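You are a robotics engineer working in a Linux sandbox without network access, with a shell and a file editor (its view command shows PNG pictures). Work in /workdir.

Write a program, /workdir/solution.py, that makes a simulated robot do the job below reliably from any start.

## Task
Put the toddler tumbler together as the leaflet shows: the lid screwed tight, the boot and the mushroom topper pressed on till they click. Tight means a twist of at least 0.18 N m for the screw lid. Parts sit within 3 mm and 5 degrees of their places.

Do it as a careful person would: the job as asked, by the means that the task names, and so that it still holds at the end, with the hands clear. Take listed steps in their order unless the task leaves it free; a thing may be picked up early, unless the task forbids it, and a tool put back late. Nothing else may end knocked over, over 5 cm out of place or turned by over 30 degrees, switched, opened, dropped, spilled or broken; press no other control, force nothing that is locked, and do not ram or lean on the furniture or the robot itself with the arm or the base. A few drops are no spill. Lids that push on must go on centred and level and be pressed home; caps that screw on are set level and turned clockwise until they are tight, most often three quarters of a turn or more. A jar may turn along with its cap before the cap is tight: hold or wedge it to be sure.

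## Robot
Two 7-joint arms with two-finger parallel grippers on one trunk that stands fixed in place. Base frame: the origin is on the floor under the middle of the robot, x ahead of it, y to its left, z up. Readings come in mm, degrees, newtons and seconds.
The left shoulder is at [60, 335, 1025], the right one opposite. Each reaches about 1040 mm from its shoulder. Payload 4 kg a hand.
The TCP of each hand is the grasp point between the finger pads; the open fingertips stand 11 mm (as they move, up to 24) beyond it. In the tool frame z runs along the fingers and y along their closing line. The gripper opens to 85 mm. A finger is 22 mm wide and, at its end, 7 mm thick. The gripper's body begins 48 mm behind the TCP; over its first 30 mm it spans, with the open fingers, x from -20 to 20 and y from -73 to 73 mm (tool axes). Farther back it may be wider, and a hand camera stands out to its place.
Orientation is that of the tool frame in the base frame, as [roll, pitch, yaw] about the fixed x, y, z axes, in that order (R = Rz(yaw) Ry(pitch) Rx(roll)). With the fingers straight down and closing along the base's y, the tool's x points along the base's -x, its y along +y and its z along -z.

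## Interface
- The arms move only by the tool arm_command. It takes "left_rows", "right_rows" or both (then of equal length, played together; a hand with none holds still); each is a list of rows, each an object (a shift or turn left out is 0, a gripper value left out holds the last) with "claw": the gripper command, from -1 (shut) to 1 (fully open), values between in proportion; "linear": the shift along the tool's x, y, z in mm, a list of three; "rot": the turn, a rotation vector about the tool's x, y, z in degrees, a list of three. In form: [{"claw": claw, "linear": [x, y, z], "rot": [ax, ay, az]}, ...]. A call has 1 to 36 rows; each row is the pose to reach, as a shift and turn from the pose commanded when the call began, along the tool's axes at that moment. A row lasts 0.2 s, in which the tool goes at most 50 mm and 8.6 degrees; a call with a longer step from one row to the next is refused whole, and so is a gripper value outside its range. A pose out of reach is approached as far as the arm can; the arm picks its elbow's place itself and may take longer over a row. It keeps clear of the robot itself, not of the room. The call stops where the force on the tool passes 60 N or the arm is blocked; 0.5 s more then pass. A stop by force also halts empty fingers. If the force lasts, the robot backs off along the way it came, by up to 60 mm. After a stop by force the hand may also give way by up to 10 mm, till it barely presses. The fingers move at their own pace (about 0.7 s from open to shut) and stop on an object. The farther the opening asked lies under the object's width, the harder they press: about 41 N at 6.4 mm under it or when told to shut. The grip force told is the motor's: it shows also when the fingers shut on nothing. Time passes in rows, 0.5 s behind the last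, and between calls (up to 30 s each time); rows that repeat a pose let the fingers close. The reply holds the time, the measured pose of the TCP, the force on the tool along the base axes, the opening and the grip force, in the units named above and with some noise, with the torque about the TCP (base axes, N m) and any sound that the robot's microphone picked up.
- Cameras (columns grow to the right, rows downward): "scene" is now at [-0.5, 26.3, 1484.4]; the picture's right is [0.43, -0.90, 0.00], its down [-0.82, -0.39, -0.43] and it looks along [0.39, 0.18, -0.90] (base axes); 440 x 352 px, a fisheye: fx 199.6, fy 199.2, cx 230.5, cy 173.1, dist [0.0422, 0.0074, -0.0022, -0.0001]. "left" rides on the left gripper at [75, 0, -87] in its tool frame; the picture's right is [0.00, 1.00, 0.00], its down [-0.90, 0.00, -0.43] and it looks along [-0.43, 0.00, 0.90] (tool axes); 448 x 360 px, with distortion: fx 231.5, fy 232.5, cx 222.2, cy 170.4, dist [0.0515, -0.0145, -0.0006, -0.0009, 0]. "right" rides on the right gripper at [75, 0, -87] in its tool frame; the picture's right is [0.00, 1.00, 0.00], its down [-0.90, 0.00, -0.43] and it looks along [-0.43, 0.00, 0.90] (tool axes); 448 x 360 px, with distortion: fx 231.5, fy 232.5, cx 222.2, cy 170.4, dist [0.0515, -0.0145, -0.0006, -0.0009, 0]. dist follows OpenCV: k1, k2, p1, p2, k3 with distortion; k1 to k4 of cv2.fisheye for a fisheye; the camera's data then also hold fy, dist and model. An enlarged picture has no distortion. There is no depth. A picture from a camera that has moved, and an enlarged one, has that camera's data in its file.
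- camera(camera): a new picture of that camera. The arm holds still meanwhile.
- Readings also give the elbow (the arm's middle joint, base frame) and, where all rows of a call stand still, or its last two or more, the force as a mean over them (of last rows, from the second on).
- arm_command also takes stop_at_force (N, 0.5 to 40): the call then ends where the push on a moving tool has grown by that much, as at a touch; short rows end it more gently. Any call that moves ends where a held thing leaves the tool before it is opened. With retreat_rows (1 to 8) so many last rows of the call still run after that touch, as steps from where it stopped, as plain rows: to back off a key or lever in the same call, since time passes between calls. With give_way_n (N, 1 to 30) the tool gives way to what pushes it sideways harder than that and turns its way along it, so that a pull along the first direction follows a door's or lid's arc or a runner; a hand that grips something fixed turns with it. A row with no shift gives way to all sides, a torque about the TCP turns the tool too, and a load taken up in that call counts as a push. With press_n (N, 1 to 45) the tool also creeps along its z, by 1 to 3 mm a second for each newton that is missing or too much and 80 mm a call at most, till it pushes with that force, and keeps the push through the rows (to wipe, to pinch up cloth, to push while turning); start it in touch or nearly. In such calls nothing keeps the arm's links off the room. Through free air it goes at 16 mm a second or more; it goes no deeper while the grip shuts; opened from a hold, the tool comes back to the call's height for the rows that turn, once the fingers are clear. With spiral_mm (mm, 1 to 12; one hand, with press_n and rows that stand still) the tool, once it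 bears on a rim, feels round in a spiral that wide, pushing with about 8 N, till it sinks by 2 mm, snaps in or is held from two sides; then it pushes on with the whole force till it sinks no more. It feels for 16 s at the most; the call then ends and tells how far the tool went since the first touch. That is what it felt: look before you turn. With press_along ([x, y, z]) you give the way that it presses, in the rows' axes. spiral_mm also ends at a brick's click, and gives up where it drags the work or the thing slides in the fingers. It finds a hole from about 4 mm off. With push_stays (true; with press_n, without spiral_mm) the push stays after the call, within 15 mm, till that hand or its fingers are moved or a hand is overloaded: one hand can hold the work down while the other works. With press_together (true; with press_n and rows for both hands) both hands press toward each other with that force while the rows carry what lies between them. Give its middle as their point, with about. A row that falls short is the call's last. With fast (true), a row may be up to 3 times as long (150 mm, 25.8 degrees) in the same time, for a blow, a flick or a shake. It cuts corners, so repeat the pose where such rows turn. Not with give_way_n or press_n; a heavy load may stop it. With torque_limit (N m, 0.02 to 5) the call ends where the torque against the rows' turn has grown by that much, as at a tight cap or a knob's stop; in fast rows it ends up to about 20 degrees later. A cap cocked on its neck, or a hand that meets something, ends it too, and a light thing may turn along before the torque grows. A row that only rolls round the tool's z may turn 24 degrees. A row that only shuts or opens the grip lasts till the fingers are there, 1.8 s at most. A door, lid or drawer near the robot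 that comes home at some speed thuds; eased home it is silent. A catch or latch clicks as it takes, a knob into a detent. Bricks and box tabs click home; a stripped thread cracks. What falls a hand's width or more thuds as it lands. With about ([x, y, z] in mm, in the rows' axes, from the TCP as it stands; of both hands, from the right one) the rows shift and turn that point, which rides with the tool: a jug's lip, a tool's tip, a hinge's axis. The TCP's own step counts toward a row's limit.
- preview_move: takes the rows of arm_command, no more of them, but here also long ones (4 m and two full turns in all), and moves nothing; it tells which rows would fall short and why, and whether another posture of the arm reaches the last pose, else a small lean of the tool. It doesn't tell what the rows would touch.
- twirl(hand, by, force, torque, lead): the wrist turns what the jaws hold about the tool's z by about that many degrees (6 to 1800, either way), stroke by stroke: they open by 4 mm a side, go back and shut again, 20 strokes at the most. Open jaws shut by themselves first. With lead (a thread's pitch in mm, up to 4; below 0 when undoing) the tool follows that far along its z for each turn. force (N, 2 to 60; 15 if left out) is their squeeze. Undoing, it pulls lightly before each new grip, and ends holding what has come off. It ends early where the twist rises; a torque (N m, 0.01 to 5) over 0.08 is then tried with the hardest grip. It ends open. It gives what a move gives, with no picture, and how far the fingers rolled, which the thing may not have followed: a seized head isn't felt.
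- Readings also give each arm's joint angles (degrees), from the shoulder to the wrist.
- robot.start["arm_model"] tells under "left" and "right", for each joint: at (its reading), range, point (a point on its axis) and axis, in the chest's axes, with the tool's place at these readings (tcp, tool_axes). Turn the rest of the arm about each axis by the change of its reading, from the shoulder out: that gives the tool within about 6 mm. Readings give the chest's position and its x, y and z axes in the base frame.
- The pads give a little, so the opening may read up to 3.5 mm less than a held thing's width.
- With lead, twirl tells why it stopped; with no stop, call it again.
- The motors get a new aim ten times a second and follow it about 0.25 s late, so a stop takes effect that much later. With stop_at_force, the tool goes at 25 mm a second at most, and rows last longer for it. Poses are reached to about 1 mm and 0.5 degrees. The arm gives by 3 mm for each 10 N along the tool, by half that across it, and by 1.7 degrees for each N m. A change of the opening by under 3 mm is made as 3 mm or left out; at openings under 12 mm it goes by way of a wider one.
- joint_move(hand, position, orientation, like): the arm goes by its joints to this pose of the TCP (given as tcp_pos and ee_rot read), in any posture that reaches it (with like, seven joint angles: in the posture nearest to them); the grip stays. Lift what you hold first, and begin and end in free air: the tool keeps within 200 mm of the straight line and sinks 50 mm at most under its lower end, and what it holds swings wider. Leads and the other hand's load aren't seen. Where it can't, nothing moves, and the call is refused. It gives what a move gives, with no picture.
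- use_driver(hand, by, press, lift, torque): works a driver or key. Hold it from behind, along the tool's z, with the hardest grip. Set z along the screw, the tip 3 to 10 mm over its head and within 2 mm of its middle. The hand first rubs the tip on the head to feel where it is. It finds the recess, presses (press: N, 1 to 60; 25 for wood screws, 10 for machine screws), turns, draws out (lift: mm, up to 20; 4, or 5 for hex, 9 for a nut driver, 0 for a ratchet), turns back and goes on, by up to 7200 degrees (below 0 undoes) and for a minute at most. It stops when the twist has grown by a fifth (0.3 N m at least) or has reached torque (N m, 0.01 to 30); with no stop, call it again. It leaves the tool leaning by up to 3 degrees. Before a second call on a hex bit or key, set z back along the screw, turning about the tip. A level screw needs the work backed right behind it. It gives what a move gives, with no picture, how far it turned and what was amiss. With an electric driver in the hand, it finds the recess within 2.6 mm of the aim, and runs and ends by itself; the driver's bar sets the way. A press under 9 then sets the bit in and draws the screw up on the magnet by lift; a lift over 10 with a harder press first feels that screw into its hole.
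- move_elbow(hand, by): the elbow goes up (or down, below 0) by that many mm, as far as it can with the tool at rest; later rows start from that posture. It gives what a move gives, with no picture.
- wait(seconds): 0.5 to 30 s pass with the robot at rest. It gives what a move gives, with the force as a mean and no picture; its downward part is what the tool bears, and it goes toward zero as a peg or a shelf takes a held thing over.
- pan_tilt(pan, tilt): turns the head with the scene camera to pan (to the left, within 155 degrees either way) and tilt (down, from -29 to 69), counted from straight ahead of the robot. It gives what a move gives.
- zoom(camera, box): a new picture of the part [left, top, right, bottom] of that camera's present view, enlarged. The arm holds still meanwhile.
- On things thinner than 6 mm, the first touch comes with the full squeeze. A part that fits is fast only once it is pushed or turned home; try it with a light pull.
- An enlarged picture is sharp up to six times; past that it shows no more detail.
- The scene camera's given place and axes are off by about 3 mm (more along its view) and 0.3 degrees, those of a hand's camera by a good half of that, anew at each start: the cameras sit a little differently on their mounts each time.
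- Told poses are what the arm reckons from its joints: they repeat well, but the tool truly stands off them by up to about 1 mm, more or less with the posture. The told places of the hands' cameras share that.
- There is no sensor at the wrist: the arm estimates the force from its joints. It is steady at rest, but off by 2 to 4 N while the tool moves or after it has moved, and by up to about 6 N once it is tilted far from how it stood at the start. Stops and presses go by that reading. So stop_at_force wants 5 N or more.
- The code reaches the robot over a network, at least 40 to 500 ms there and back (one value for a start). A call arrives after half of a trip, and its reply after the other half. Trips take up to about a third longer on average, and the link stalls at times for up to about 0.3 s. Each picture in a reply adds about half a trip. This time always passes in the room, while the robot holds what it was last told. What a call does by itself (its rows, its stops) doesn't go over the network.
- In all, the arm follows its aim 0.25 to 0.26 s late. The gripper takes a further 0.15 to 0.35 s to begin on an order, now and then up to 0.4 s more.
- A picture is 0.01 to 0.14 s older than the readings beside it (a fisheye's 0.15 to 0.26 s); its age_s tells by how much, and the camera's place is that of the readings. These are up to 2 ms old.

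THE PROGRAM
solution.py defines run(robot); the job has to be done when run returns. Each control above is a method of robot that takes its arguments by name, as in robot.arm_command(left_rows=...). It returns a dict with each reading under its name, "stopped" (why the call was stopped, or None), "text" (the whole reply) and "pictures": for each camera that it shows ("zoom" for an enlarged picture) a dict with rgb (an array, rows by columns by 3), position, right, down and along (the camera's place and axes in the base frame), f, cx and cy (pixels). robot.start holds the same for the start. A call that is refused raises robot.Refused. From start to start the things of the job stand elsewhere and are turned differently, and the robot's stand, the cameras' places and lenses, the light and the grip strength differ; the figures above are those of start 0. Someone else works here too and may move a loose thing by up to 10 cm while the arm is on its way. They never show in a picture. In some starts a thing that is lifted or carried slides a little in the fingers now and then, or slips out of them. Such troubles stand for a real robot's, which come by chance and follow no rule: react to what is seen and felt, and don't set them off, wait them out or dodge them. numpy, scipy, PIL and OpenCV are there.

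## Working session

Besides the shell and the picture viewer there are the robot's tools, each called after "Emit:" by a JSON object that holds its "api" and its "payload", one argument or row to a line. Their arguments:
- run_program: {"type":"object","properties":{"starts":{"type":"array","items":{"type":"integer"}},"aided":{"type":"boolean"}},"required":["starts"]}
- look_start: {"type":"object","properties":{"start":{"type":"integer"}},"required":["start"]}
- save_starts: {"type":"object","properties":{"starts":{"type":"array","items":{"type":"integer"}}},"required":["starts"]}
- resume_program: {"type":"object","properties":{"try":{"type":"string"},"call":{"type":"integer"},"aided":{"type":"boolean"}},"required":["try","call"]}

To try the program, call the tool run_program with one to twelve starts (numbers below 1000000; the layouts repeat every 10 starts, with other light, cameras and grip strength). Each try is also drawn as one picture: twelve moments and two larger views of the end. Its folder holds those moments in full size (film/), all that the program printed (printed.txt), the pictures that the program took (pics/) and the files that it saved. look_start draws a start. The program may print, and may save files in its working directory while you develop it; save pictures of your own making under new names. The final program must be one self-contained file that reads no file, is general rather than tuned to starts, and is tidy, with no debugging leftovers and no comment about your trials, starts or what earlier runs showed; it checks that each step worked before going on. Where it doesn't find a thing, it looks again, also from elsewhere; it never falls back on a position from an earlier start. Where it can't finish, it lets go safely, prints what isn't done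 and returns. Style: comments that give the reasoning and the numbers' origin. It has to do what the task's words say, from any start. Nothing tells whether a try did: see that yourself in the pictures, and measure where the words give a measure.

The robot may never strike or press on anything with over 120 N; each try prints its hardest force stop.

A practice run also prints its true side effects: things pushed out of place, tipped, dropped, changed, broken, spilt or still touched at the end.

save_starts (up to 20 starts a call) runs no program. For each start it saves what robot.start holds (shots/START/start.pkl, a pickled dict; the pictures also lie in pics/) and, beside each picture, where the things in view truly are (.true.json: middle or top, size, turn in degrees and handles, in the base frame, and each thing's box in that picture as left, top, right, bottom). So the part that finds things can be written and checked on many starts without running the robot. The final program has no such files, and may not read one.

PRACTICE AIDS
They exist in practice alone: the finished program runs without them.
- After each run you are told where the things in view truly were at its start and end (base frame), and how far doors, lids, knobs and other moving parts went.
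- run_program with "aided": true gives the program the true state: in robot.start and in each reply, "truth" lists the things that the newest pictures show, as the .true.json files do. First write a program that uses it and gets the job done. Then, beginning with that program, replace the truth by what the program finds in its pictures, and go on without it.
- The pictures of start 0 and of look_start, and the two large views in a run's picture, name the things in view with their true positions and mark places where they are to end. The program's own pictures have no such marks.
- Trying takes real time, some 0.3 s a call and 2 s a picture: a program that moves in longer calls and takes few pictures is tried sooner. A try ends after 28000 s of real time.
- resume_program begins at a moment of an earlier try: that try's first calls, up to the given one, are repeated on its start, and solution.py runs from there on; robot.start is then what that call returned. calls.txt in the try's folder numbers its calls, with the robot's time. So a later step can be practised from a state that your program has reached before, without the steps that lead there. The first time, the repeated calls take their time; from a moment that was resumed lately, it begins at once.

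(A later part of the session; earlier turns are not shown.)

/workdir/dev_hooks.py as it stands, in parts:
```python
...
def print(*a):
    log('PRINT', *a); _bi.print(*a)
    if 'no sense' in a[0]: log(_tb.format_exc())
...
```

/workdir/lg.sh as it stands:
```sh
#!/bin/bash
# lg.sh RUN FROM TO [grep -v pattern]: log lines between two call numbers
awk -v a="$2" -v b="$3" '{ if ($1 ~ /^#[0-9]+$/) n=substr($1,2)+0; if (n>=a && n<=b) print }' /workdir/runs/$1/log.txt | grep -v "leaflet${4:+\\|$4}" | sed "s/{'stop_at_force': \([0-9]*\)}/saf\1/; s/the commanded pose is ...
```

Emit:
{"api": "run_program", "payload": {
  "starts": [33,100,101,102,103,104,105,106,107,108,109],
  "aided": true
}}

```text
start 33: the program ran to its end; ended at 501 s after 285 calls; force stops 0; side effects: none; picture: runs/039_start33/film.png
truly, at the start (base frame, mm): silicone boot middle [572.0, 46.0, 754.0], turned -37.0 degrees; handle ring middle [764.0, 201.0, 757.0], turned 91.0 degrees; drinking straw middle [602.0, -64.0, 840.0], turned -53.0 degrees; toddler tumbler middle [680.0, 225.0, 769.0], turned -87.0 degrees; screw lid middle [806.0, 25.0, 757.0], turned -90.0 degrees; mushroom topper middle [695.0, 58.0, 753.0], turned 120.0 degrees; straw holder middle [601.0, -64.0, 763.0], turned -53.0 degrees
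truly, at the end (base frame, mm): silicone boot middle [574.0, 46.0, 754.0], turned -37.0 degrees; handle ring middle [574.0, 47.0, 826.0], turned -159.0 degrees; drinking straw middle [574.0, 47.0, 842.0], turned -62.0 degrees; toddler tumbler middle [574.0, 46.0, 812.0], turned 71.0 degrees; screw lid middle [574.0, 46.0, 881.0], turned -120.0 degrees; mushroom topper middle [573.0, 47.0, 938.0], turned 108.0 degrees
Setback: the tumbler is no longer where it was.
The tumbler is put together.

start 100: the program ran to its end; ended at 581 s after 331 calls; force stops 0; side effects: none; picture: runs/039_start100/film.png
truly, at the start (base frame, mm): silicone boot middle [676.0, 23.0, 754.0], turned 41.0 degrees; handle ring middle [708.0, 514.0, 757.0], turned -19.0 degrees; drinking straw middle [634.0, -86.0, 840.0], turned -112.0 degrees; toddler tumbler middle [669.0, 337.0, 769.0], turned 132.0 degrees; screw lid middle [658.0, 124.0, 757.0], turned -112.0 degrees; mushroom topper middle [763.0, 92.0, 753.0], turned -12.0 degrees; straw holder middle [634.0, -86.0, 763.0], turned -112.0 degrees; wooden stand middle [636.0, 432.0, 784.0], turned -61.0 degrees
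truly, at the end (base frame, mm): silicone boot middle [598.0, 43.0, 754.0], turned 52.0 degrees; handle ring middle [598.0, 43.0, 826.0], turned 18.0 degrees; drinking straw middle [599.0, 44.0, 842.0], turned -112.0 degrees; toddler tumbler middle [598.0, 43.0, 812.0], turned -10.0 degrees; screw lid middle [598.0, 43.0, 881.0], turned -126.0 degrees; mushroom topper middle [599.0, 43.0, 938.0], turned -23.0 degrees; wooden stand middle [636.0, 432.0, 784.0], turned -61.0 degrees
Setback: the tumbler slipped out of the fingers.
The tumbler is put together.

start 101: the program ran to its end; ended at 613 s after 332 calls; force stops 0; side effects: none; picture: runs/039_start101/film.png
truly, at the start (base frame, mm): silicone boot middle [569.0, 174.0, 754.0], turned 10.0 degrees; handle ring middle [627.0, 337.0, 757.0], turned -22.0 degrees; drinking straw middle [810.0, -143.0, 840.0], turned -56.0 degrees; toddler tumbler middle [730.0, 199.0, 769.0], turned -136.0 degrees; screw lid middle [677.0, 58.0, 757.0], turned -58.0 degrees; mushroom topper middle [577.0, 36.0, 753.0], turned -118.0 degrees; wooden stand middle [690.0, 420.0, 784.0], turned -90.0 degrees
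truly, at the end (base frame, mm): silicone boot middle [568.0, 172.0, 754.0], turned 4.0 degrees; handle ring middle [568.0, 172.0, 826.0], turned 152.0 degrees; drinking straw middle [568.0, 172.0, 842.0], turned -17.0 degrees; toddler tumbler middle [568.0, 172.0, 812.0], turned 84.0 degrees; screw lid middle [568.0, 172.0, 881.0], turned -78.0 degrees; mushroom topper middle [568.0, 172.0, 938.0], turned -105.0 degrees
Setback: the topper slipped out of the fingers.
Setback: the topper slipped out of the fingers.
The tumbler is put together.

start 102: the program ran to its end; ended at 541 s after 304 calls; force stops 0; side effects: none; picture: runs/039_start102/film.png
truly, at the start (base frame, mm): silicone boot middle [565.0, 39.0, 754.0], turned 55.0 degrees; handle ring middle [781.0, 54.0, 757.0], turned 80.0 degrees; drinking straw middle [631.0, -103.0, 840.0], turned -113.0 degrees; toddler tumbler middle [692.0, 209.0, 769.0], turned 174.0 degrees; screw lid middle [714.0, -191.0, 757.0], turned -82.0 degrees; mushroom topper middle [716.0, -107.0, 753.0], turned 72.0 degrees; wooden stand middle [690.0, 370.0, 784.0], turned -90.0 degrees; straw holder middle [631.0, -103.0, 763.0], turned -113.0 degrees
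truly, at the end (base frame, mm): silicone boot middle [566.0, 41.0, 754.0], turned 56.0 degrees; handle ring middle [566.0, 41.0, 826.0], turned 17.0 degrees; drinking straw middle [567.0, 41.0, 842.0], turned -91.0 degrees; toddler tumbler middle [566.0, 41.0, 812.0], turned 110.0 degrees; screw lid middle [566.0, 41.0, 881.0], turned -56.0 degrees; mushroom topper middle [567.0, 41.0, 938.0], turned 102.0 degrees
The tumbler is put together.

start 103: the program ran to its end; ended at 603 s after 282 calls; force stops 0; side effects: none; picture: runs/039_start103/film.png
truly, at the start (base frame, mm): silicone boot middle [573.0, 46.0, 754.0], turned -37.0 degrees; handle ring middle [764.0, 200.0, 757.0], turned 91.0 degrees; drinking straw middle [602.0, -64.0, 840.0], turned -53.0 degrees; toddler tumbler middle [680.0, 225.0, 769.0], turned -87.0 degrees; screw lid middle [806.0, 25.0, 757.0], turned -90.0 degrees; mushroom topper middle [695.0, 58.0, 753.0], turned 120.0 degrees; straw holder middle [601.0, -64.0, 763.0], turned -53.0 degrees
truly, at the end (base frame, mm): silicone boot middle [574.0, 43.0, 754.0], turned -37.0 degrees; handle ring middle [574.0, 42.0, 826.0], turned -158.0 degrees; drinking straw middle [574.0, 43.0, 842.0], turned -61.0 degrees; toddler tumbler middle [574.0, 43.0, 812.0], turned 86.0 degrees; screw lid middle [574.0, 43.0, 881.0], turned -103.0 degrees; mushroom topper middle [574.0, 43.0, 938.0], turned 109.0 degrees
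The tumbler is put together.

start 104: the program ran to its end; ended at 519 s after 291 calls; force stops 0; side effects: none; picture: runs/039_start104/film.png
truly, at the start (base frame, mm): silicone boot middle [643.0, 6.0, 754.0], turned 7.0 degrees; handle ring middle [597.0, 313.0, 757.0], turned 111.0 degrees; drinking straw middle [715.0, -118.0, 840.0], turned -60.0 degrees; toddler tumbler middle [612.0, 161.0, 769.0], turned -64.0 degrees; screw lid middle [617.0, -146.0, 757.0], turned -109.0 degrees; mushroom topper middle [754.0, 27.0, 753.0], turned 85.0 degrees; straw holder middle [715.0, -118.0, 763.0], turned -60.0 degrees; wooden stand middle [586.0, 308.0, 784.0], turned -117.0 degrees
truly, at the end (base frame, mm): silicone boot middle [595.0, 1.0, 754.0], turned 17.0 degrees; handle ring middle [595.0, 1.0, 826.0], turned -2.0 degrees; drinking straw middle [596.0, 1.0, 842.0], turned -41.0 degrees; toddler tumbler middle [595.0, 1.0, 812.0], turned -121.0 degrees; screw lid middle [595.0, 1.0, 881.0], turned -82.0 degrees; mushroom topper middle [596.0, 1.0, 938.0], turned 75.0 degrees; wooden stand middle [585.0, 307.0, 784.0], turned -117.0 degrees
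The tumbler is put together.

start 105: the program ran to its end; ended at 475 s after 287 calls; force stops 0; side effects: none; picture: runs/039_start105/film.png
truly, at the start (base frame, mm): silicone boot middle [593.0, -51.0, 754.0], turned -89.0 degrees; handle ring middle [555.0, 283.0, 757.0], turned -146.0 degrees; drinking straw middle [700.0, -189.0, 840.0], turned -83.0 degrees; toddler tumbler middle [709.0, 286.0, 769.0], turned 76.0 degrees; screw lid middle [646.0, 60.0, 757.0], turned 110.0 degrees; mushroom topper middle [750.0, 53.0, 753.0], turned 45.0 degrees; wooden stand middle [690.0, 420.0, 784.0], turned -90.0 degrees; straw holder middle [700.0, -189.0, 763.0], turned -83.0 degrees
truly, at the end (base frame, mm): silicone boot middle [594.0, -54.0, 754.0], turned -92.0 degrees; handle ring middle [594.0, -54.0, 826.0], turned 14.0 degrees; drinking straw middle [595.0, -53.0, 842.0], turned -58.0 degrees; toddler tumbler middle [594.0, -54.0, 812.0], turned 107.0 degrees; screw lid middle [594.0, -54.0, 881.0], turned 92.0 degrees; mushroom topper middle [595.0, -53.0, 938.0], turned 15.0 degrees
The tumbler is put together.

start 106: the program ran to its end; ended at 546 s after 309 calls; force stops 0; side effects: none; picture: runs/039_start106/film.png
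truly, at the start (base frame, mm): silicone boot middle [600.0, 43.0, 754.0], turned 97.0 degrees; handle ring middle [646.0, 340.0, 757.0], turned -169.0 degrees; drinking straw middle [626.0, -154.0, 840.0], turned -89.0 degrees; toddler tumbler middle [688.0, -56.0, 769.0], turned 4.0 degrees; screw lid middle [838.0, 174.0, 757.0], turned 3.0 degrees; mushroom topper middle [680.0, 222.0, 753.0], turned -131.0 degrees; straw holder middle [626.0, -154.0, 763.0], turned -89.0 degrees; wooden stand middle [596.0, 434.0, 784.0], turned -113.0 degrees
truly, at the end (base frame, mm): silicone boot middle [600.0, 40.0, 754.0], turned 96.0 degrees; handle ring middle [600.0, 40.0, 826.0], turned 162.0 degrees; drinking straw middle [600.0, 40.0, 842.0], turned -78.0 degrees; toddler tumbler middle [600.0, 40.0, 812.0], turned -125.0 degrees; screw lid middle [600.0, 40.0, 881.0], turned -32.0 degrees; mushroom topper middle [600.0, 40.0, 938.0], turned -161.0 degrees; wooden stand middle [596.0, 434.0, 784.0], turned -113.0 degrees
Setback: the tumbler couldn't be taken as it lay.
The tumbler is put together.

start 107: the program ran to its end; ended at 915 s after 465 calls; force stops 0; side effects: none; picture: runs/039_start107/film.png
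truly, at the start (base frame, mm): silicone boot middle [606.0, 10.0, 754.0], turned 113.0 degrees; handle ring middle [590.0, 311.0, 757.0], turned -146.0 degrees; drinking straw middle [734.0, -103.0, 840.0], turned -94.0 degrees; toddler tumbler middle [727.0, 29.0, 769.0], turned -121.0 degrees; screw lid middle [562.0, 109.0, 757.0], turned 93.0 degrees; mushroom topper middle [690.0, 158.0, 753.0], turned -47.0 degrees
truly, at the end (base frame, mm): silicone boot middle [589.0, 21.0, 754.0], turned 111.0 degrees; handle ring middle [588.0, 20.0, 826.0], turned 164.0 degrees; drinking straw middle [589.0, 20.0, 842.0], turned -76.0 degrees; toddler tumbler middle [589.0, 21.0, 812.0], turned 53.0 degrees; screw lid middle [589.0, 21.0, 881.0], turned 79.0 degrees; mushroom topper middle [589.0, 20.0, 938.0], turned -105.0 degrees
Setback: the tumbler slipped out of the fingers.
Setback: the topper slipped out of the fingers.
Setback: the fingers met something on their way to the topper.
Setback: no free way to the topper.
Setback: the fingers met something on their way to the topper.
Setback: the topper couldn't be taken as it lay.
Setback: the topper slipped out of the fingers.
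Setback: the topper is no longer where it was.
Setback: the topper couldn't be taken as it lay.
The tumbler is put together.

start 108: the program ran to its end; ended at 539 s after 286 calls; force stops 0; side effects: none; picture: runs/039_start108/film.png
truly, at the start (base frame, mm): silicone boot middle [623.0, 10.0, 754.0], turned 119.0 degrees; handle ring middle [555.0, 270.0, 757.0], turned -155.0 degrees; drinking straw middle [714.0, -169.0, 840.0], turned -94.0 degrees; toddler tumbler middle [745.0, 294.0, 769.0], turned 15.0 degrees; screw lid middle [709.0, 119.0, 757.0], turned 141.0 degrees; straw holder middle [714.0, -169.0, 763.0], turned -94.0 degrees
truly, at the end (base frame, mm): silicone boot middle [624.0, 8.0, 754.0], turned 119.0 degrees; handle ring middle [624.0, 9.0, 826.0], turned 18.0 degrees; drinking straw middle [624.0, 8.0, 842.0], turned -70.0 degrees; toddler tumbler middle [624.0, 8.0, 812.0], turned 134.0 degrees; screw lid middle [624.0, 8.0, 881.0], turned 107.0 degrees; mushroom topper middle [623.0, 8.0, 938.0], turned -6.0 degrees
The tumbler is put together.

start 109: the program ran to its end; ended at 613 s after 295 calls; force stops 0; side effects: none; picture: runs/039_start109/film.png
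truly, at the start (base frame, mm): silicone boot middle [624.0, 2.0, 754.0], turned 113.0 degrees; handle ring middle [609.0, 245.0, 757.0], turned 128.0 degrees; drinking straw middle [724.0, -126.0, 840.0], turned -117.0 degrees; toddler tumbler middle [764.0, 0.0, 769.0], turned -42.0 degrees; screw lid middle [580.0, -160.0, 757.0], turned -13.0 degrees; mushroom topper middle [632.0, 125.0, 753.0], turned 124.0 degrees; straw holder middle [724.0, -125.0, 763.0], turned -117.0 degrees
truly, at the end (base frame, mm): silicone boot middle [626.0, 2.0, 754.0], turned 112.0 degrees; handle ring middle [627.0, 2.0, 826.0], turned -162.0 degrees; drinking straw middle [627.0, 2.0, 842.0], turned -113.0 degrees; toddler tumbler middle [626.0, 2.0, 812.0], turned -142.0 degrees; screw lid middle [626.0, 2.0, 881.0], turned -8.0 degrees; mushroom topper middle [627.0, 2.0, 938.0], turned 114.0 degrees
The tumbler is put together.
```

```bash
cd /workdir && python3 summ.py 039 | cut -c1-700
```

```text
039_start100 real 1198 cpu 44 sim 581.2 n 331 tw 11 [0.3, 0.69, 0.7] low
    moved tumbler [754.0, 313.0, 897.0] -> [671.0, 251.0, 770.0] 89 ; [#48  thud] ; #48 hand): the held thing left the tool; the commanded pose is now the mea ; #48 dev61 ; *the tumbler slipped out of the fingers. ; [#98 29 snap] ; #99  3 (left hand): the held thing left the tool; the commanded pose is no ; slid ring [-1.45 -2.17 2.66] tilt 13 at [601.0, 77.0, 927.0] ; [#324 25 snap] ; LEAN 0.8 [0.47 0.46] true [1. 0.] [1. 1.] 0
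039_start101 real 1285 cpu 79 sim 612.9 n 332 tw 10 [0.17, 0.67, 0.77] low v35topp:276/0.56
    [#51 25 snap] ; #52  3 (left hand): the held thing left the tool; the commanded pose is no ; #236  1 (right hand): the held thing left the tool; the commanded pose is n ; moved topper [577.0, 35.0, 753.0] -> [551.0, 93.0, 754.0] 130 ; #237  4 (right hand): the held thing left the tool; the commanded pose is n ; moved topper [551.0, 93.0, 754.0] -> [568.0, 85.0, 754.0] 153 ; *the topper slipped out of the fingers. ; #261  2 (right hand): the held thing left the tool; the commanded pose is n ; *the topper slipped out of the fingers. ; [#323 17 snap] ; LEAN 0.7 [-0.2   0.51] true [0. 0.] [0. 0.] 0
039_start102 real 1143 cpu 45 sim 541.3 n 304 tw 10 [0.18, 0.64, 0.46] low
    [#78 33 snap] ; #79  3 (left hand): the held thing left the tool; the commanded pose is no ; moved ring [781.0, 54.0, 757.0] -> [805.0, -14.0, 757.0] 67 ; [#297 21 snap] ; LEAN 0.9 [0.64 0.3 ] true [1. 0.] [1. 0.] 0
039_start103 real 1240 cpu 42 sim 603.2 n 282 tw 9 [0.06, 0.41, 0.46] low
    [#54 33 snap] ; #55  3 (left hand): the held thing left the tool; the commanded pose is no ; slid ring [-2.27 -0.45 1.14] tilt 2 at [543.0, 90.0, 902.0] ; [#274 25 snap] ; LEAN 0.8 [0.16 0.61] true [0. 0.] [0. 0.] 0
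039_start104 real 1111 cpu 39 sim 518.8 n 290 tw 10 [0.17, 0.48, 0.56] low
    [#71 25 snap] ; R ; [#282 17 snap] ; LEAN 0.5 [0.38 0.03] true [1. 0.] [1. 0.] 0
039_start105 real 1056 cpu 31 sim 474.8 n 287 tw 10 [0.06, 0.52, 0.73] low
    [#54 21 snap] ; #55  3 (right hand): the held thing left the tool; the commanded pose is n ; [#280 25 snap] ; LEAN 0.7 [0.08 0.55] true [1. 1.] [1. 1.] 0
039_start106 real 1162 cpu 50 sim 545.7 n 309 tw 10 [0.11, 0.43, 0.62] low
    moved tumbler [688.0, -56.0, 769.0] -> [757.0, -58.0, 769.0] 90 ; *the tumbler couldn't be taken as it lay. ; [#92 33 snap] ; [#302 17 snap] ; LEAN 0.7 [ 0.22 -0.54] true [0. 0.] [0. 0.] 0
039_start107 real 1754 cpu 176 sim 914.7 n 465 tw 10 [0.05, 0.54, 0.38] low v47topp:200/0.00
    moved tumbler [726.0, 29.0, 814.0] -> [673.0, -17.0, 769.0] 90 ; #28  hand): the held thing left the tool; the commanded pose is now the me ; #28 dev33 ; *the tumbler slipped out of the fingers. ; moved tumbler [673.0, -17.0, 769.0] -> [693.0, -45.0, 769.0] 90 ; [#79 29 snap] ; #80  3 (left hand): the held thing left the tool; the commanded pose is no ; moved topper [691.0, 159.0, 753.0] -> [690.0, 158.0, 799.0] 0 ; moved topper [690.0, 158.0, 799.0] -> [722.0, 167.0, 754.0] 116 ; moved topper [722.0, 167.0, 754.0] -> [728.0, 173.0, 754.0] 153 ; *the topper slipped out of the fingers. ; *the fingers met something on their way to the topper. ; *no free way to the topper. ; *the fingers me
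039_start108 real 1130 cpu 38 sim 539.0 n 286 tw 10 [0.17, 0.61, 0.58] low
    [#70 33 snap] ; #71  3 (left hand): the held thing left the tool; the commanded pose is no ; slid straw [-1.74 -0.49 -1.32] tilt 0 at [625.0, 8.0, 1005.0] ; [#278 21 snap] ; LEAN 0.4 [-0.32 -0.1 ] true [-1.  0.] [0. 0.] 0
039_start109 real 1249 cpu 38 sim 613.2 n 295 tw 10 [0.2, 0.77, 0.6] low
    [#65 37 snap] ; #66  3 (left hand): the held thing left the tool; the commanded pose is no ; [#287 29 snap] ; LEAN 0.5 [0.29 0.31] true [1. 0.] [1. 0.] 0
039_start33 real 1119 cpu 43 sim 501.4 n 285 tw 10 [0.19, 0.61, 0.69] low v1tumb:456/0.28
    moved tumbler [680.0, 225.0, 769.0] -> [668.0, 311.0, 769.0] 90 ; *the tumbler is no longer where it was. ; [#60 21 snap] ; slid ring [-0.95 1.37 1.98] tilt 33 at [523.0, 124.0, 890.0] ; #266 dev29 ; [#277 29 snap] ; LEAN 1.0 [-0.67  0.42] true [-1.  1.] [0. 1.] 0
```

View /workdir/runs/039_start107/film.png

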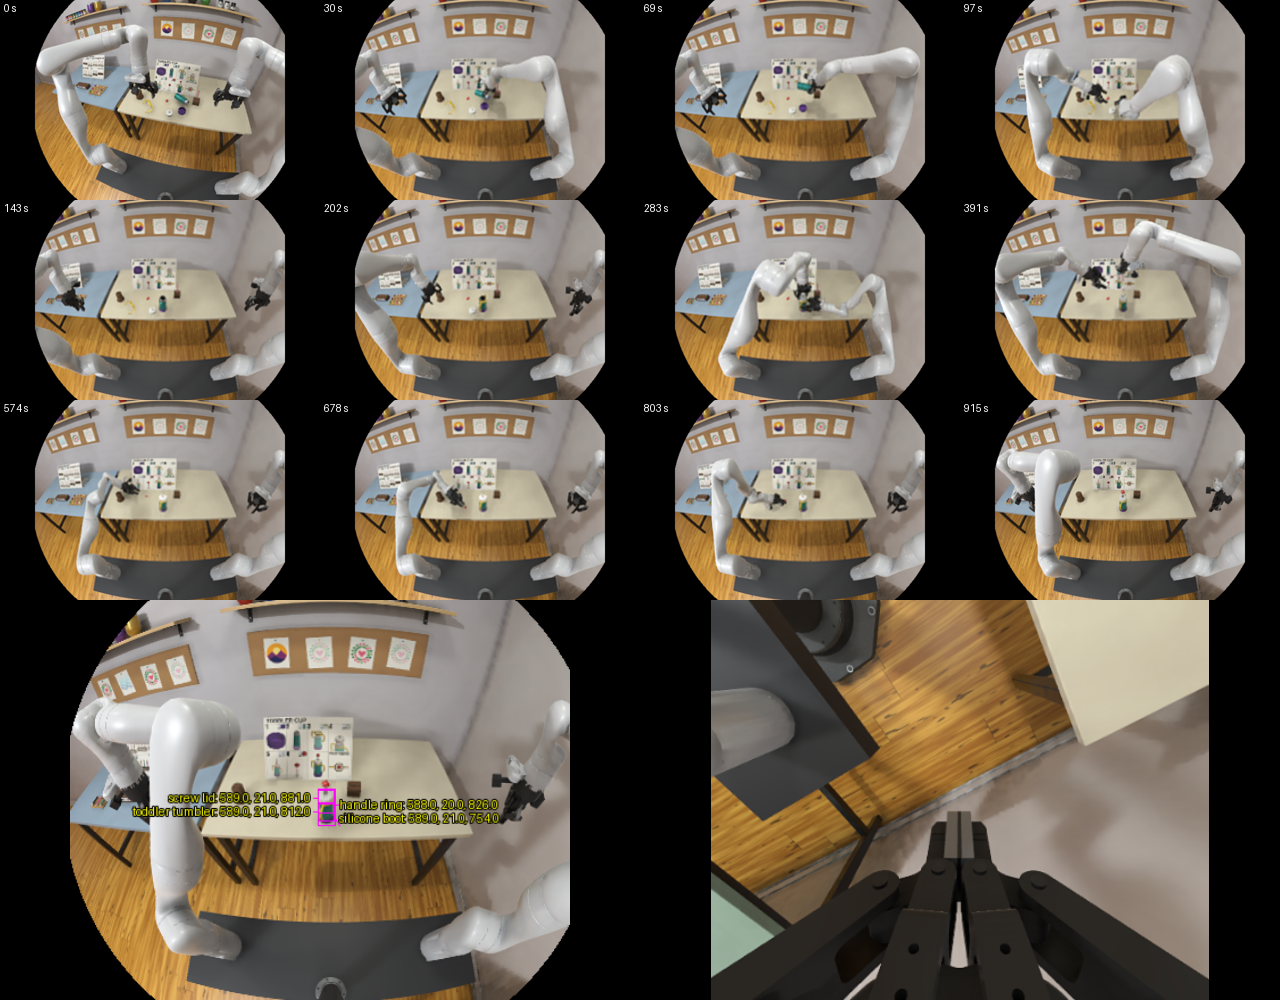

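```bash
cd /workdir && grep -n "^>step topper" runs/039_start107/log.txt | tr '\n' ' '; echo; W=185 ./lg.sh 039_start107 272 372 'joint\|^>plan\|^<\|^>survey\|^>fetch\|^>look\|^>last\|^>watch' | head -100
```

```text
337:>step topper t=426.8 #247 362:>step topper t=448.0 #262 406:>step topper t=529.3 #283 422:>step topper t=546.6 #291 453:>step topper t=584.6 #311 506:>step topper t=653.7 #337 537:>step topper t=687.1 #356 572:>step topper t=731.9 #372 627:>step topper t=815.1 #403 
>look_closely left topper t=492.2 #272
v30 topper mid [729.06 172.8 754.12] tilt 146.0 moved [0. 0. 0.] rot [ 0. -0. 0.] seen [[0,0]] TRUE [728.0,173.0,754.0] tilt 153 yaw -43.0
>plan topper 40 t=492.2 #273
plan left tool z [-0.09 -0.51 -0.86] in part: z [-0.35 -0.79 0.5 ] x [-0.2 -0.46 -0.87] at [ 6.67 14.98 4.54] lift 45.0 open 47.0 q [ -0. 71. 16. 31. 135. -90. -43.]
<plan cpu 18.8
#274 512.8 arm_c l claw47 p[733.8,214.2,834.9] F[0.4,0.4,0.2] T0.01/-0.04 op46.7/0.0 
>look_closely left topper t=514.2 #275
v31 topper mid [729.15 171.71 750.61] tilt 152.2 moved [0. 0. 0.] rot [ 0. -0. 0.] seen [[0,0]] TRUE [728.0,173.0,754.0] tilt 153 yaw -43.0
>take topper t=514.2 #276
#277 516.6 arm_c l claw47 p[737.8,220.3,834.6] F[0.1,0.9,0.8] T0.1/-0.04 op46.7/0.1 
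#278 519.0 arm_c l x9 saf9 p[736.9,203.5,792.9] F[0.5,2.0,-0.2] T0.04/-0.03 op46.7/0.0 
>last_look left topper t=519.0 #278
v32 topper mid [729. 171.85 750.7 ] tilt 152.4 moved [-0.15 0.14 0.09] rot [-0.13 0.06 -0.02] seen [[207.13,0.88]] TRUE [728.0,173.0,754.0] tilt 153 yaw -43.0
#280 521.6 arm_c l x9 saf9 p[733.7,184.3,769.9] F[1.6,2.9,5.7] T-0.16/-0.03 op46.7/0.6 
#281 523.1 arm_c l x4 p[742.9,224.7,824.4] F[1.2,1.0,0.4] T-0.11/-0.03 op46.7/0.1 
<fetch cpu 45.4
<relocate cpu 45.4
PRINT Setback: the fingers met something on their way to the topper.
>step topper t=529.3 #283
>survey t=529.3 #283
>fetch topper 54.56164017610513 t=529.3 #286
>watch t=529.3 #286
>look_closely left topper 60 t=534.6 #287
v33 topper mid [728.39 171.52 754.14] tilt 146.0 moved [0. 0. 0.] rot [0. 0. 0.] seen [[0,0]] TRUE [728.0,173.0,754.0] tilt 153 yaw -43.0
>plan topper 54.56164017610513 t=534.6 #288
plan left tool z [-0.08 -0.87 -0.48] in part: z [-0.5 -0.87 0. ] x [-0.43 0.25 -0.87] at [11.07 19.17 14. ] lift 45.0 open 47.0 q [-17. 91. -15. 13. -42. 99. 100.]
#289 537.0 arm_c l claw47 p[738.5,171.0,857.8] F[-0.7,-0.9,-0.1] T0.04/0.07 op46.7/0.0 
<fetch cpu 6.1
PRINT Setback: no free way to the topper.
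>step topper t=546.6 #291
>survey t=546.6 #291
>fetch topper 54.56164017610513 t=546.6 #294
>watch t=546.6 #294
>look_closely left topper 60 t=553.0 #296
v34 topper mid [728.59 171.75 754.14] tilt 146.0 moved [0. 0. 0.] rot [ 0. -0. -0.] seen [[0,0]] TRUE [728.0,173.0,754.0] tilt 153 yaw -43.0
>plan topper 54.56164017610513 t=553.0 #297
plan left tool z [-0.08 -0.87 -0.48] in part: z [-0.5 -0.87 0. ] x [-0.43 0.25 -0.87] at [11.06 19.16 14. ] lift 45.0 open 47.0 q [-17. 91. -15. 11. -42. 100. 99.]
#298 555.6 arm_c l claw47 p[709.0,193.6,854.9] F[-0.7,-0.1,0.1] T-0.08/0.06 op46.7/0.1 
>look_closely left topper t=572.3 #302
v35 topper mid [728.71 172.73 754.14] tilt 146.0 moved [0. 0. 0.] rot [ 0. 0. -0.] seen [[0,0]] TRUE [728.0,173.0,754.0] tilt 153 yaw -43.0
>take topper t=572.3 #303
#304 573.9 arm_c l claw47 p[736.0,256.3,801.1] F[0.7,1.5,1.8] T-0.17/0.17 op46.7/0.0 
#305 575.1 arm_c l x9 saf9 p[736.2,251.2,799.2] F[1.8,2.2,1.0] T-0.23/0.17 op46.7/0.1 
>last_look left topper t=575.1 #305
v36 topper mid [728.57 172.93 753.9 ] tilt 146.3 moved [-0.14 0.19 -0.24] rot [-0.19 0.23 0.02] seen [[163.18,0.74]] TRUE [728.0,173.0,754.0] tilt 153 yaw -43.0
#307 576.7 arm_c l x18 saf9 p[733.4,240.5,792.6] F[1.2,2.7,0.2] T-0.08/0.16 op46.7/0.0 
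#308 578.0 arm_c l x1 p[733.4,255.2,800.9] F[1.1,1.5,0.2] T-0.03/0.17 op46.7/0.0 
<fetch cpu 7.3
PRINT Setback: the fingers met something on their way to the topper.
>step topper t=584.6 #311
>survey t=584.6 #311
>fetch topper 54.56164017610513 t=584.6 #314
>watch t=584.6 #314
>look_closely left topper 60 t=592.4 #316
v37 topper mid [730.95 171.41 750.97] tilt 153.7 moved [0. 0. 0.] rot [ 0. -0. -0.] seen [[0,0]] TRUE [728.0,173.0,754.0] tilt 153 yaw -43.0
>plan topper 54.56164017610513 t=592.4 #317
NO PLAN
>relocate topper t=592.4 #317
>fetch topper 40 t=592.4 #317
>watch t=592.4 #317
>look_closely left topper 60 t=594.8 #318
v38 topper mid [731.3 171.78 750.13] tilt 154.1 moved [0. 0. 0.] rot [-0. 0. -0.] seen [[0,0]] TRUE [728.0,173.0,754.0] tilt 153 yaw -43.0
>plan topper 40 t=594.8 #319
plan left tool z [-0.1 -0.46 -0.88] in part: z [ 0.39 -0.66 0.64] x [ 0.33 -0.55 -0.77] at [-8.68 14.5 -0.18] lift 45.0 open 47.0 q [ -7. 75. -31. 23. 2. 89. 122.]
<plan cpu 12.0
#320 608.4 arm_c l claw47 p[707.1,173.3,851.0] F[-2.6,-0.8,0.4] T0.02/0.15 op46.7/0.1 
>look_closely left topper t=611.8 #321
v39 topper mid [729.18 171.8 751.03] tilt 152.8 moved [0. 0. 0.] rot [ 0. -0. 0.] seen [[0,0]] TRUE [728.0,173.0,754.0] tilt 153 yaw -43.0
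>plan topper 40 t=611.8 #322
plan left tool z [-0.09 -0.44 -0.89] in part: z [-0.27 -0.72 0.64] x [-0.23 -0.6 -0.77] at [ 5.75 15.05 0.48] lift 45.0 open 47.0 q [-11. 75. -47. 29. 18. 86. 118.]
<plan cpu 12.3
#323 626.5 arm_c l claw47 p[741.9,216.2,835.2] F[0.3,0.3,0.6] T0.05/0.26 op46.7/0.1 
>look_closely left topper t=628.1 #324
v40 topper mid [729.35 172.19 751.04] tilt 152.8 moved [0. 0. 0.] rot [-0. 0. -0.] seen [[0,0]] TRUE [728.0,173.0,754.0] tilt 153 yaw -43.0
>take topper t=628.1 #325
#326 629.9 arm_c l claw47 p[737.9,214.8,836.1] F[-0.1,0.3,0.5] T0.05/0.26 op46.7/0.0 
#327 632.1 arm_c l x8 saf9 p[734.2,197.4,800.4] F[-0.7,0.1,1.3] T0.2/0.26 op46.7/0.0 
>last_look left topper t=632.1 #327
v41 topper mid [729.43 172.54 751.26] tilt 152.9 moved [0.08 0.35 0.23] rot [-0.07 0.06 -0. ] seen [[225.63,0.77]] TRUE [728.0,173.0,754.0] tilt 153 yaw -43.0
#329 634.6 arm_c l x9 saf9 p[731.7,181.9,769.7] F[-0.2,-0.2,0.6] T0.04/0.26 op46.7/0.0 
#330 635.8 arm_c l claw23 p[731.7,181.9,770.1] F[0.4,-0.2,1.3] T0.0/0.26 op24.3/4.9 
#331 637.2 arm_c l x4 p[731.3,181.1,814.8] F[0.8,1.0,0.6] T-0.1/0.26 op24.3/4.7 
<fetch cpu 27.9
>put_down left t=637.2 #331
>carry left 40 t=637.2 #331
>lower left t=642.1 #333
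#334 647.1 arm_c l x22 saf7 p[577.8,180.2,773.7] F[-1.2,-0.3,2.6] T0.06/0.23 op24.3/4.6 
>release left t=647.1 #334
#335 648.3 arm_c l claw48 p[577.5,180.1,772.7] F[-1.6,-1.1,0.3] T0.16/0.23 op48.8/0.0 
#336 650.1 arm_c l x6 p[566.7,182.0,846.9] F[-1.0,-0.7,0.5] T-0.05/0.22 op48.8/0.0 
<relocate cpu 28.6
PRINT Setback: the topper couldn't be taken as it lay.
>step topper t=653.7 #337
>survey t=653.7 #337
>fetch topper 54.56164017610513 t=653.7 #340
>watch t=653.7 #340
>look_closely left topper 60 t=658.7 #341
v42 topper mid [577.99 179.17 754.1 ] tilt 122.0 moved [0. 0. 0.] rot [-0. -0. 0.] seen [[0,0]] TRUE [578.0,181.0,754.0] tilt 122 yaw -106.0
>plan topper 54.56164017610513 t=658.7 #342
plan left tool z [-0.46 -0.7 -0.55] in part: z [-0.77 -0.64 0. ] x [-0.56 0.66 -0.5 ] at [14.71 12.34 14. ] lift 45.0 open 47.0 q [-17. 88. -45. 23. -1. 109. 113.]
```

```bash
cd /workdir && W=185 ./lg.sh 039_start101 228 275 'joint\|^>plan\|^<\|^>survey\|^>fetch\|^>look\|^>last\|^>watch' | head -60
```

```text
#229 396.1 arm_c r claw47 p[329.8,-479.3,1079.9] F[-0.2,0.0,-0.3] T-0.02/0.09 op47.6/0.1 
>look_closely right topper t=399.3 #230
v26 topper mid [577.93 35.58 753.48] tilt 0.0 moved [0. 0. 0.] rot [ 0. -0. 0.] seen [[0,0]] TRUE [577.0,36.0,753.0] tilt 0 yaw -118.0
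>take topper t=399.3 #231
#232 400.9 arm_c r claw47 p[548.3,25.1,839.0] F[0.4,2.0,-2.1] T-0.09/0.05 op47.6/0.1 
#233 403.2 arm_c r x8 saf9 p[561.9,30.1,802.3] F[-1.1,-0.1,-0.8] T-0.06/0.05 op47.6/0.1 
>last_look right topper t=403.2 #233
v27 topper mid [578.09 35.57 753.46] tilt 0.1 moved [ 0.16 -0.01 -0.02] rot [ 0.03 -0.07 -0. ] seen [[107.83,0.89]] TRUE [577.0,36.0,753.0] tilt 0 yaw -118.0
#235 405.9 arm_c r x9 saf9 p[572.4,33.4,768.5] F[-0.6,-0.6,-1.9] T-0.03/0.07 op47.6/0.1 
#236 408.1 arm_c r claw23 p[572.3,33.3,768.8] F[-0.7,-0.6,-1.7] T-0.02/0.05 op26.9/1.2 STOP1 the held thing left the tool; one
!! moved topper [577.0,35.0,753.0] -> [551.0,93.0,754.0] 130
#237 409.9 arm_c r x4 p[572.3,32.9,814.0] F[-0.6,0.3,-1.7] T-0.09/0.06 op22.8/0.1 STOP4 the held thing left the tool; one
!! moved topper [551.0,93.0,754.0] -> [568.0,85.0,754.0] 153
#238 411.2 arm_c r claw47 p[572.3,33.0,814.1] F[-0.6,0.3,-1.6] T-0.09/0.05 op46.9/0.1 
#239 412.2 arm_c r x2 p[562.3,28.6,844.2] F[0.8,0.5,-3.3] T-0.09/0.06 op46.9/0.0 
PRINT Setback: the topper slipped out of the fingers.
>step topper t=415.4 #240
>survey t=415.4 #240
>fetch topper 53.2996494307813 t=415.4 #243
>plan topper 53.2996494307813 t=415.4 #243
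NO PLAN
>watch t=415.4 #243
>look_closely left topper 60 t=422.4 #245
v28 topper mid [568.27 84.3 753.8 ] tilt 163.0 moved [0. 0. 0.] rot [-0. -0. -0.] seen [[0,0]] TRUE [568.0,85.0,754.0] tilt 153 yaw -142.0
>plan topper 53.2996494307813 t=422.4 #246
NO PLAN
>relocate topper t=422.4 #246
>fetch topper 40 t=422.4 #246
>plan topper 40 t=422.4 #246
plan right tool z [ 0.58 0.37 -0.73] in part: z [-0.15 -0.85 0.5 ] x [-0.09 -0.49 -0.87] at [ 2.51 14.26 5.64] lift 45.0 open 47.0 q [ 44. 41. -0. 119. -20. -24. 5.]
<plan cpu 13.0
#249 442.1 arm_c r claw47 p[329.8,-480.2,1080.3] F[-0.7,-1.0,-1.7] T0.01/0.19 op46.9/0.0 
>look_closely right topper t=449.0 #251
v29 topper mid [568.86 85.01 754.13] tilt 146.0 moved [0. 0. 0.] rot [-0. 0. 0.] seen [[0,0]] TRUE [568.0,85.0,754.0] tilt 153 yaw -142.0
>plan topper 40 t=449.0 #252
plan right tool z [ 0.7 0.21 -0.68] in part: z [-0.2 -0.96 0.17] x [-0.04 -0.17 -0.98] at [ 3.69 17.34 10.87] lift 45.0 open 47.0 q [ 41. 47. -21. 115. -60. -46. 25.]
<plan cpu 18.4
#253 469.1 arm_c r claw47 p[514.9,50.7,820.4] F[-0.5,0.2,-0.3] T-0.12/-0.04 op46.9/0.0 
>look_closely right topper t=472.0 #254
v30 topper mid [569.42 85.1 754.14] tilt 146.0 moved [0. 0. 0.] rot [-0. -0. 0.] seen [[0,0]] TRUE [568.0,85.0,754.0] tilt 153 yaw -142.0
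>take topper t=472.0 #255
#256 473.6 arm_c r claw47 p[503.5,66.2,817.6] F[-0.5,2.6,-1.2] T-0.36/-0.02 op46.9/0.1 
#257 476.1 arm_c r x9 saf9 p[531.3,74.0,789.6] F[-1.6,0.9,1.1] T-0.34/-0.04 op46.9/0.1 
>last_look right topper t=476.1 #257
v31 topper mid [569.12 84.8 753.87] tilt 145.8 moved [-0.3 -0.31 -0.27] rot [-0.01 0.18 -0. ] seen [[193.27,0.75]] TRUE [568.0,85.0,754.0] tilt 153 yaw -142.0
#259 478.8 arm_c r x9 saf9 p[556.5,81.9,766.9] F[-0.2,1.2,2.1] T-0.09/-0.04 op46.9/0.1 
#260 480.2 arm_c r claw23 p[556.7,81.1,767.5] F[0.8,-0.4,4.2] T-0.25/-0.05 op20.7/22.8 
#261 481.0 arm_c r x4 p[556.3,81.6,780.2] F[0.2,1.4,-1.7] T-0.29/-0.06 op23.1/0.4 STOP2 the held thing left the tool; one
#262 482.2 arm_c r claw47 p[556.5,81.5,780.2] F[0.0,1.1,-1.5] T-0.26/-0.04 op46.9/0.0 
#263 483.7 arm_c r x4 p[509.5,69.0,825.4] F[0.6,0.1,-1.5] T-0.12/-0.03 op46.9/0.1 
<fetch cpu 32.9
<relocate cpu 32.9
PRINT Setback: the topper slipped out of the fingers.
>step topper t=491.5 #265
>survey t=491.5 #265
>fetch topper 53.2996494307813 t=491.5 #268
>watch t=491.5 #268
>look_closely left topper 60 t=496.4 #269
v32 topper mid [566.47 88.71 754.13] tilt 146.0 moved [0. 0. 0.] rot [ 0. -0. 0.] seen [[0,0]] TRUE [568.0,88.0,754.0] tilt 152 yaw -146.0
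>plan topper 53.2996494307813 t=496.4 #270
```

```bash
cd /workdir && sed -n 64,72p src/d_plan.py; sed -n 174,206p src/d_plan.py; grep -E "^ *(277|278|280|305|307)\b" runs/039_start107/calls.txt | cut -c1-300; W=200 ./lg.sh 039_start107 273 277 | grep joint;  W=200 ./lg.sh 039_start107 298 304 | grep joint
```

```text
        q = np.vstack([np.hstack([zyz(upper, s), np.full_like(side, bend), zyz(hand, w)])
                       for s in (1, -1) for w in (1, -1)])
        q = np.degrees(q) * self.sign
        return q[self.margin(q) > 0]  # good to a few degrees: the links' offsets are left out

    def margin(self, q):
        return np.minimum(q - self.range[:, 0], self.range[:, 1] - q).min(-1)

    @staticmethod
        return self.hand_room(along_run(run, 12, 8), balls, skip, beside).min()

    def ways(self, hand, run, beside=None):
        """The postures from which the arm gets through a run of tool poses in straight lines."""
        arm = self.arms[hand]
        q = arm.inverse(run[0]) if run[0][2, 2] < LEVEL else ()
        start, margin = None, np.full(len(q), 180.0)
        for T in along_run(run, 70, 20):
            if not len(q):
                return None
            q, miss = arm.follow(q, T, 3)
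            start = q if start is None else start
            margin = np.minimum(margin, arm.margin(q))
            keep = (miss < 3) & (margin > 7)  # the robot's own posture may differ by a few degrees
            q, start, margin = q[keep], start[keep], margin[keep]
        points = np.stack([arm.forward(ends)[0] for ends in (start, q)], 1)
        links = Kinematics.link_balls(points.reshape(-1, 7, 3))
        room = self.room_at(links, LINK, (), beside).min(1).reshape(-1, 2).min(1)
        # Liked: joints far from their ends, links far from things, the elbow high and on its side.
        elbow = points[:, 0, 3] * (1, np.sign(arm.shoulder[1]), 1)
        cost = ((np.maximum(28 - margin, 0) / 14) ** 2 + np.maximum(50 - room, 0) / 30
                + np.maximum(1350 - elbow[:, 2], 0) / 250 + np.maximum(150 - elbow[:, 1], 0) / 100)
        keep = room > 15
        return Ways(start[keep], q[keep], cost[keep]) if keep.any() else None

    def cheapest(self, options):
        """The least cost, posture included, of some (cost, hand, run); infinite if none works."""
        least = np.inf
        for cost, hand, run in sorted(options, key=first):
            ways = cost < least and self.ways(hand, run)
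            least = min(least, cost + ways.cost.min()) if ways else least
        return least

277 516.6 s arm_command
278 519.0 s arm_command
280 521.6 s arm_command
305 575.1 s arm_command
307 576.7 s arm_command
#275 514.2 joint l dev3 p[737.9,220.4,834.8] F[0.0,0.9,0.6] T0.11/-0.04 op46.7/0.1 
#299 563.3 joint l dev1 p[848.9,254.8,1076.1] F[-2.7,0.0,-2.7] T-0.25/0.09 op46.7/0.0 
#300 566.5 joint l dev1 p[896.2,430.4,1029.2] F[-3.6,-1.0,-1.2] T-0.35/0.08 op46.7/0.0 
#301 569.5 joint l dev2 p[795.3,369.6,904.8] F[-2.2,-1.5,0.0] T0.0/0.15 op46.7/0.1 
#302 572.3 joint l dev2 p[735.7,255.9,800.6] F[0.6,0.7,1.6] T-0.13/0.17 op46.7/0.2 
```

```bash
cd /workdir && cat > solution.py <<'E'
import numpy as np
def run(robot):
    r=robot.wait(seconds=0.5); print(r['left_tcp_pos'],r['left_ee_rot'],r['left_joint angles'])
    for k in range(3):
        r=robot.arm_command(left_rows=[{'linear':[0,0,35/9*i]} for i in range(1,4)],stop_at_force=9)
        print(r['left_tcp_pos'],r['left_ee_rot'],r['left_joint angles'],r['left_contact_force'],r['left_ft_torque'],r['stopped'],[l for l in r['text'].split('\n') if not l.startswith(('left_','right_','chest','head','time'))])
    robot.camera(camera='scene'); robot.camera(camera='left')
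E
```

```text
(no output)
```

Emit:
{"api": "resume_program", "payload": {
  "try": "039_start107",
  "call": 279,
  "aided": true
}}

```text
start 107: the program ran to its end; ended at 524 s after 6 calls; force stops 0; side effects: none; picture: runs/040_start107/film.png
truly, at the start (base frame, mm): silicone boot middle [606.0, 10.0, 754.0], turned 113.0 degrees; handle ring middle [590.0, 311.0, 757.0], turned -146.0 degrees; drinking straw middle [734.0, -103.0, 840.0], turned -94.0 degrees; toddler tumbler middle [727.0, 29.0, 769.0], turned -121.0 degrees; screw lid middle [562.0, 109.0, 757.0], turned 93.0 degrees; mushroom topper middle [690.0, 158.0, 753.0], turned -47.0 degrees
truly, at the end (base frame, mm): silicone boot middle [589.0, 21.0, 754.0], turned 111.0 degrees; handle ring middle [588.0, 20.0, 826.0], turned 164.0 degrees; toddler tumbler middle [589.0, 21.0, 812.0], turned 53.0 degrees; screw lid middle [589.0, 21.0, 881.0], turned 79.0 degrees; mushroom topper middle [728.0, 173.0, 754.0], turned -43.0 degrees; leaflet middle [911.0, 113.0, 873.0], turned -92.0 degrees; wooden stand middle [690.0, 420.0, 784.0], turned -90.0 degrees; straw holder middle [733.0, -103.0, 763.0], turned -94.0 degrees
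[737.1, 203.5, 793.1] [-165.7, -33.8, -129.2] [-1.7, 80.3, 16.6, 19.5, 129.8, -95.2, -46.8]
[735.0, 196.2, 783.7] [-165.7, -33.8, -129.2] [-0.9, 80.1, 16.7, 21.9, 129.7, -93.5, -45.8] [1.9, 0.3, -0.1] [0.1, 0.35, -0.18] None ["left joints allow a turn about the tool's z of: [220.0, -130.0]"]
[733.8, 189.1, 774.6] [-165.7, -33.8, -129.2] [-0.1, 80.2, 16.8, 23.3, 129.5, -92.0, -45.1] [-0.1, 0.9, 1.2] [0.04, 0.08, -0.01] None ["left joints allow a turn about the tool's z of: [220.0, -130.0]"]
[733.0, 185.5, 769.8] [-165.8, -33.5, -129.1] [0.4, 80.1, 17.0, 24.4, 129.4, -91.1, -44.8] [0.4, 4.8, 7.0] [0.05, 0.31, -0.05] None ["left joints allow a turn about the tool's z of: [220.0, -130.0]"]
```

```bash
cd /workdir && for p in topper lid boot ring tumbler; do echo -n "$p: "; for r in runs/0[23]*; do grep -h "v[0-9]* $p mid.*TRUE" $r/log.txt 2>/dev/null | sed 's/.*TRUE \[\(.*\)\] tilt \([0-9]*\).*/\1 \2/' | awk '$3+0<790 {print $4}' | sort -u; done | sort -n | uniq -c | awk '{printf "%s x%s, ", $2, $1}'; echo; done
```

```text
topper: 0 x60, 63 x1, 65 x9, 122 x2, 152 x5, 153 x6, 165 x1, 169 x1, 175 x1, 180 x9, 
lid: 0 x65, 90 x1, 91 x1, 146 x3, 180 x3, 
boot: 0 x68, 
ring: 67 x65, 80 x1, 180 x2, 
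tumbler: 90 x69, 
```

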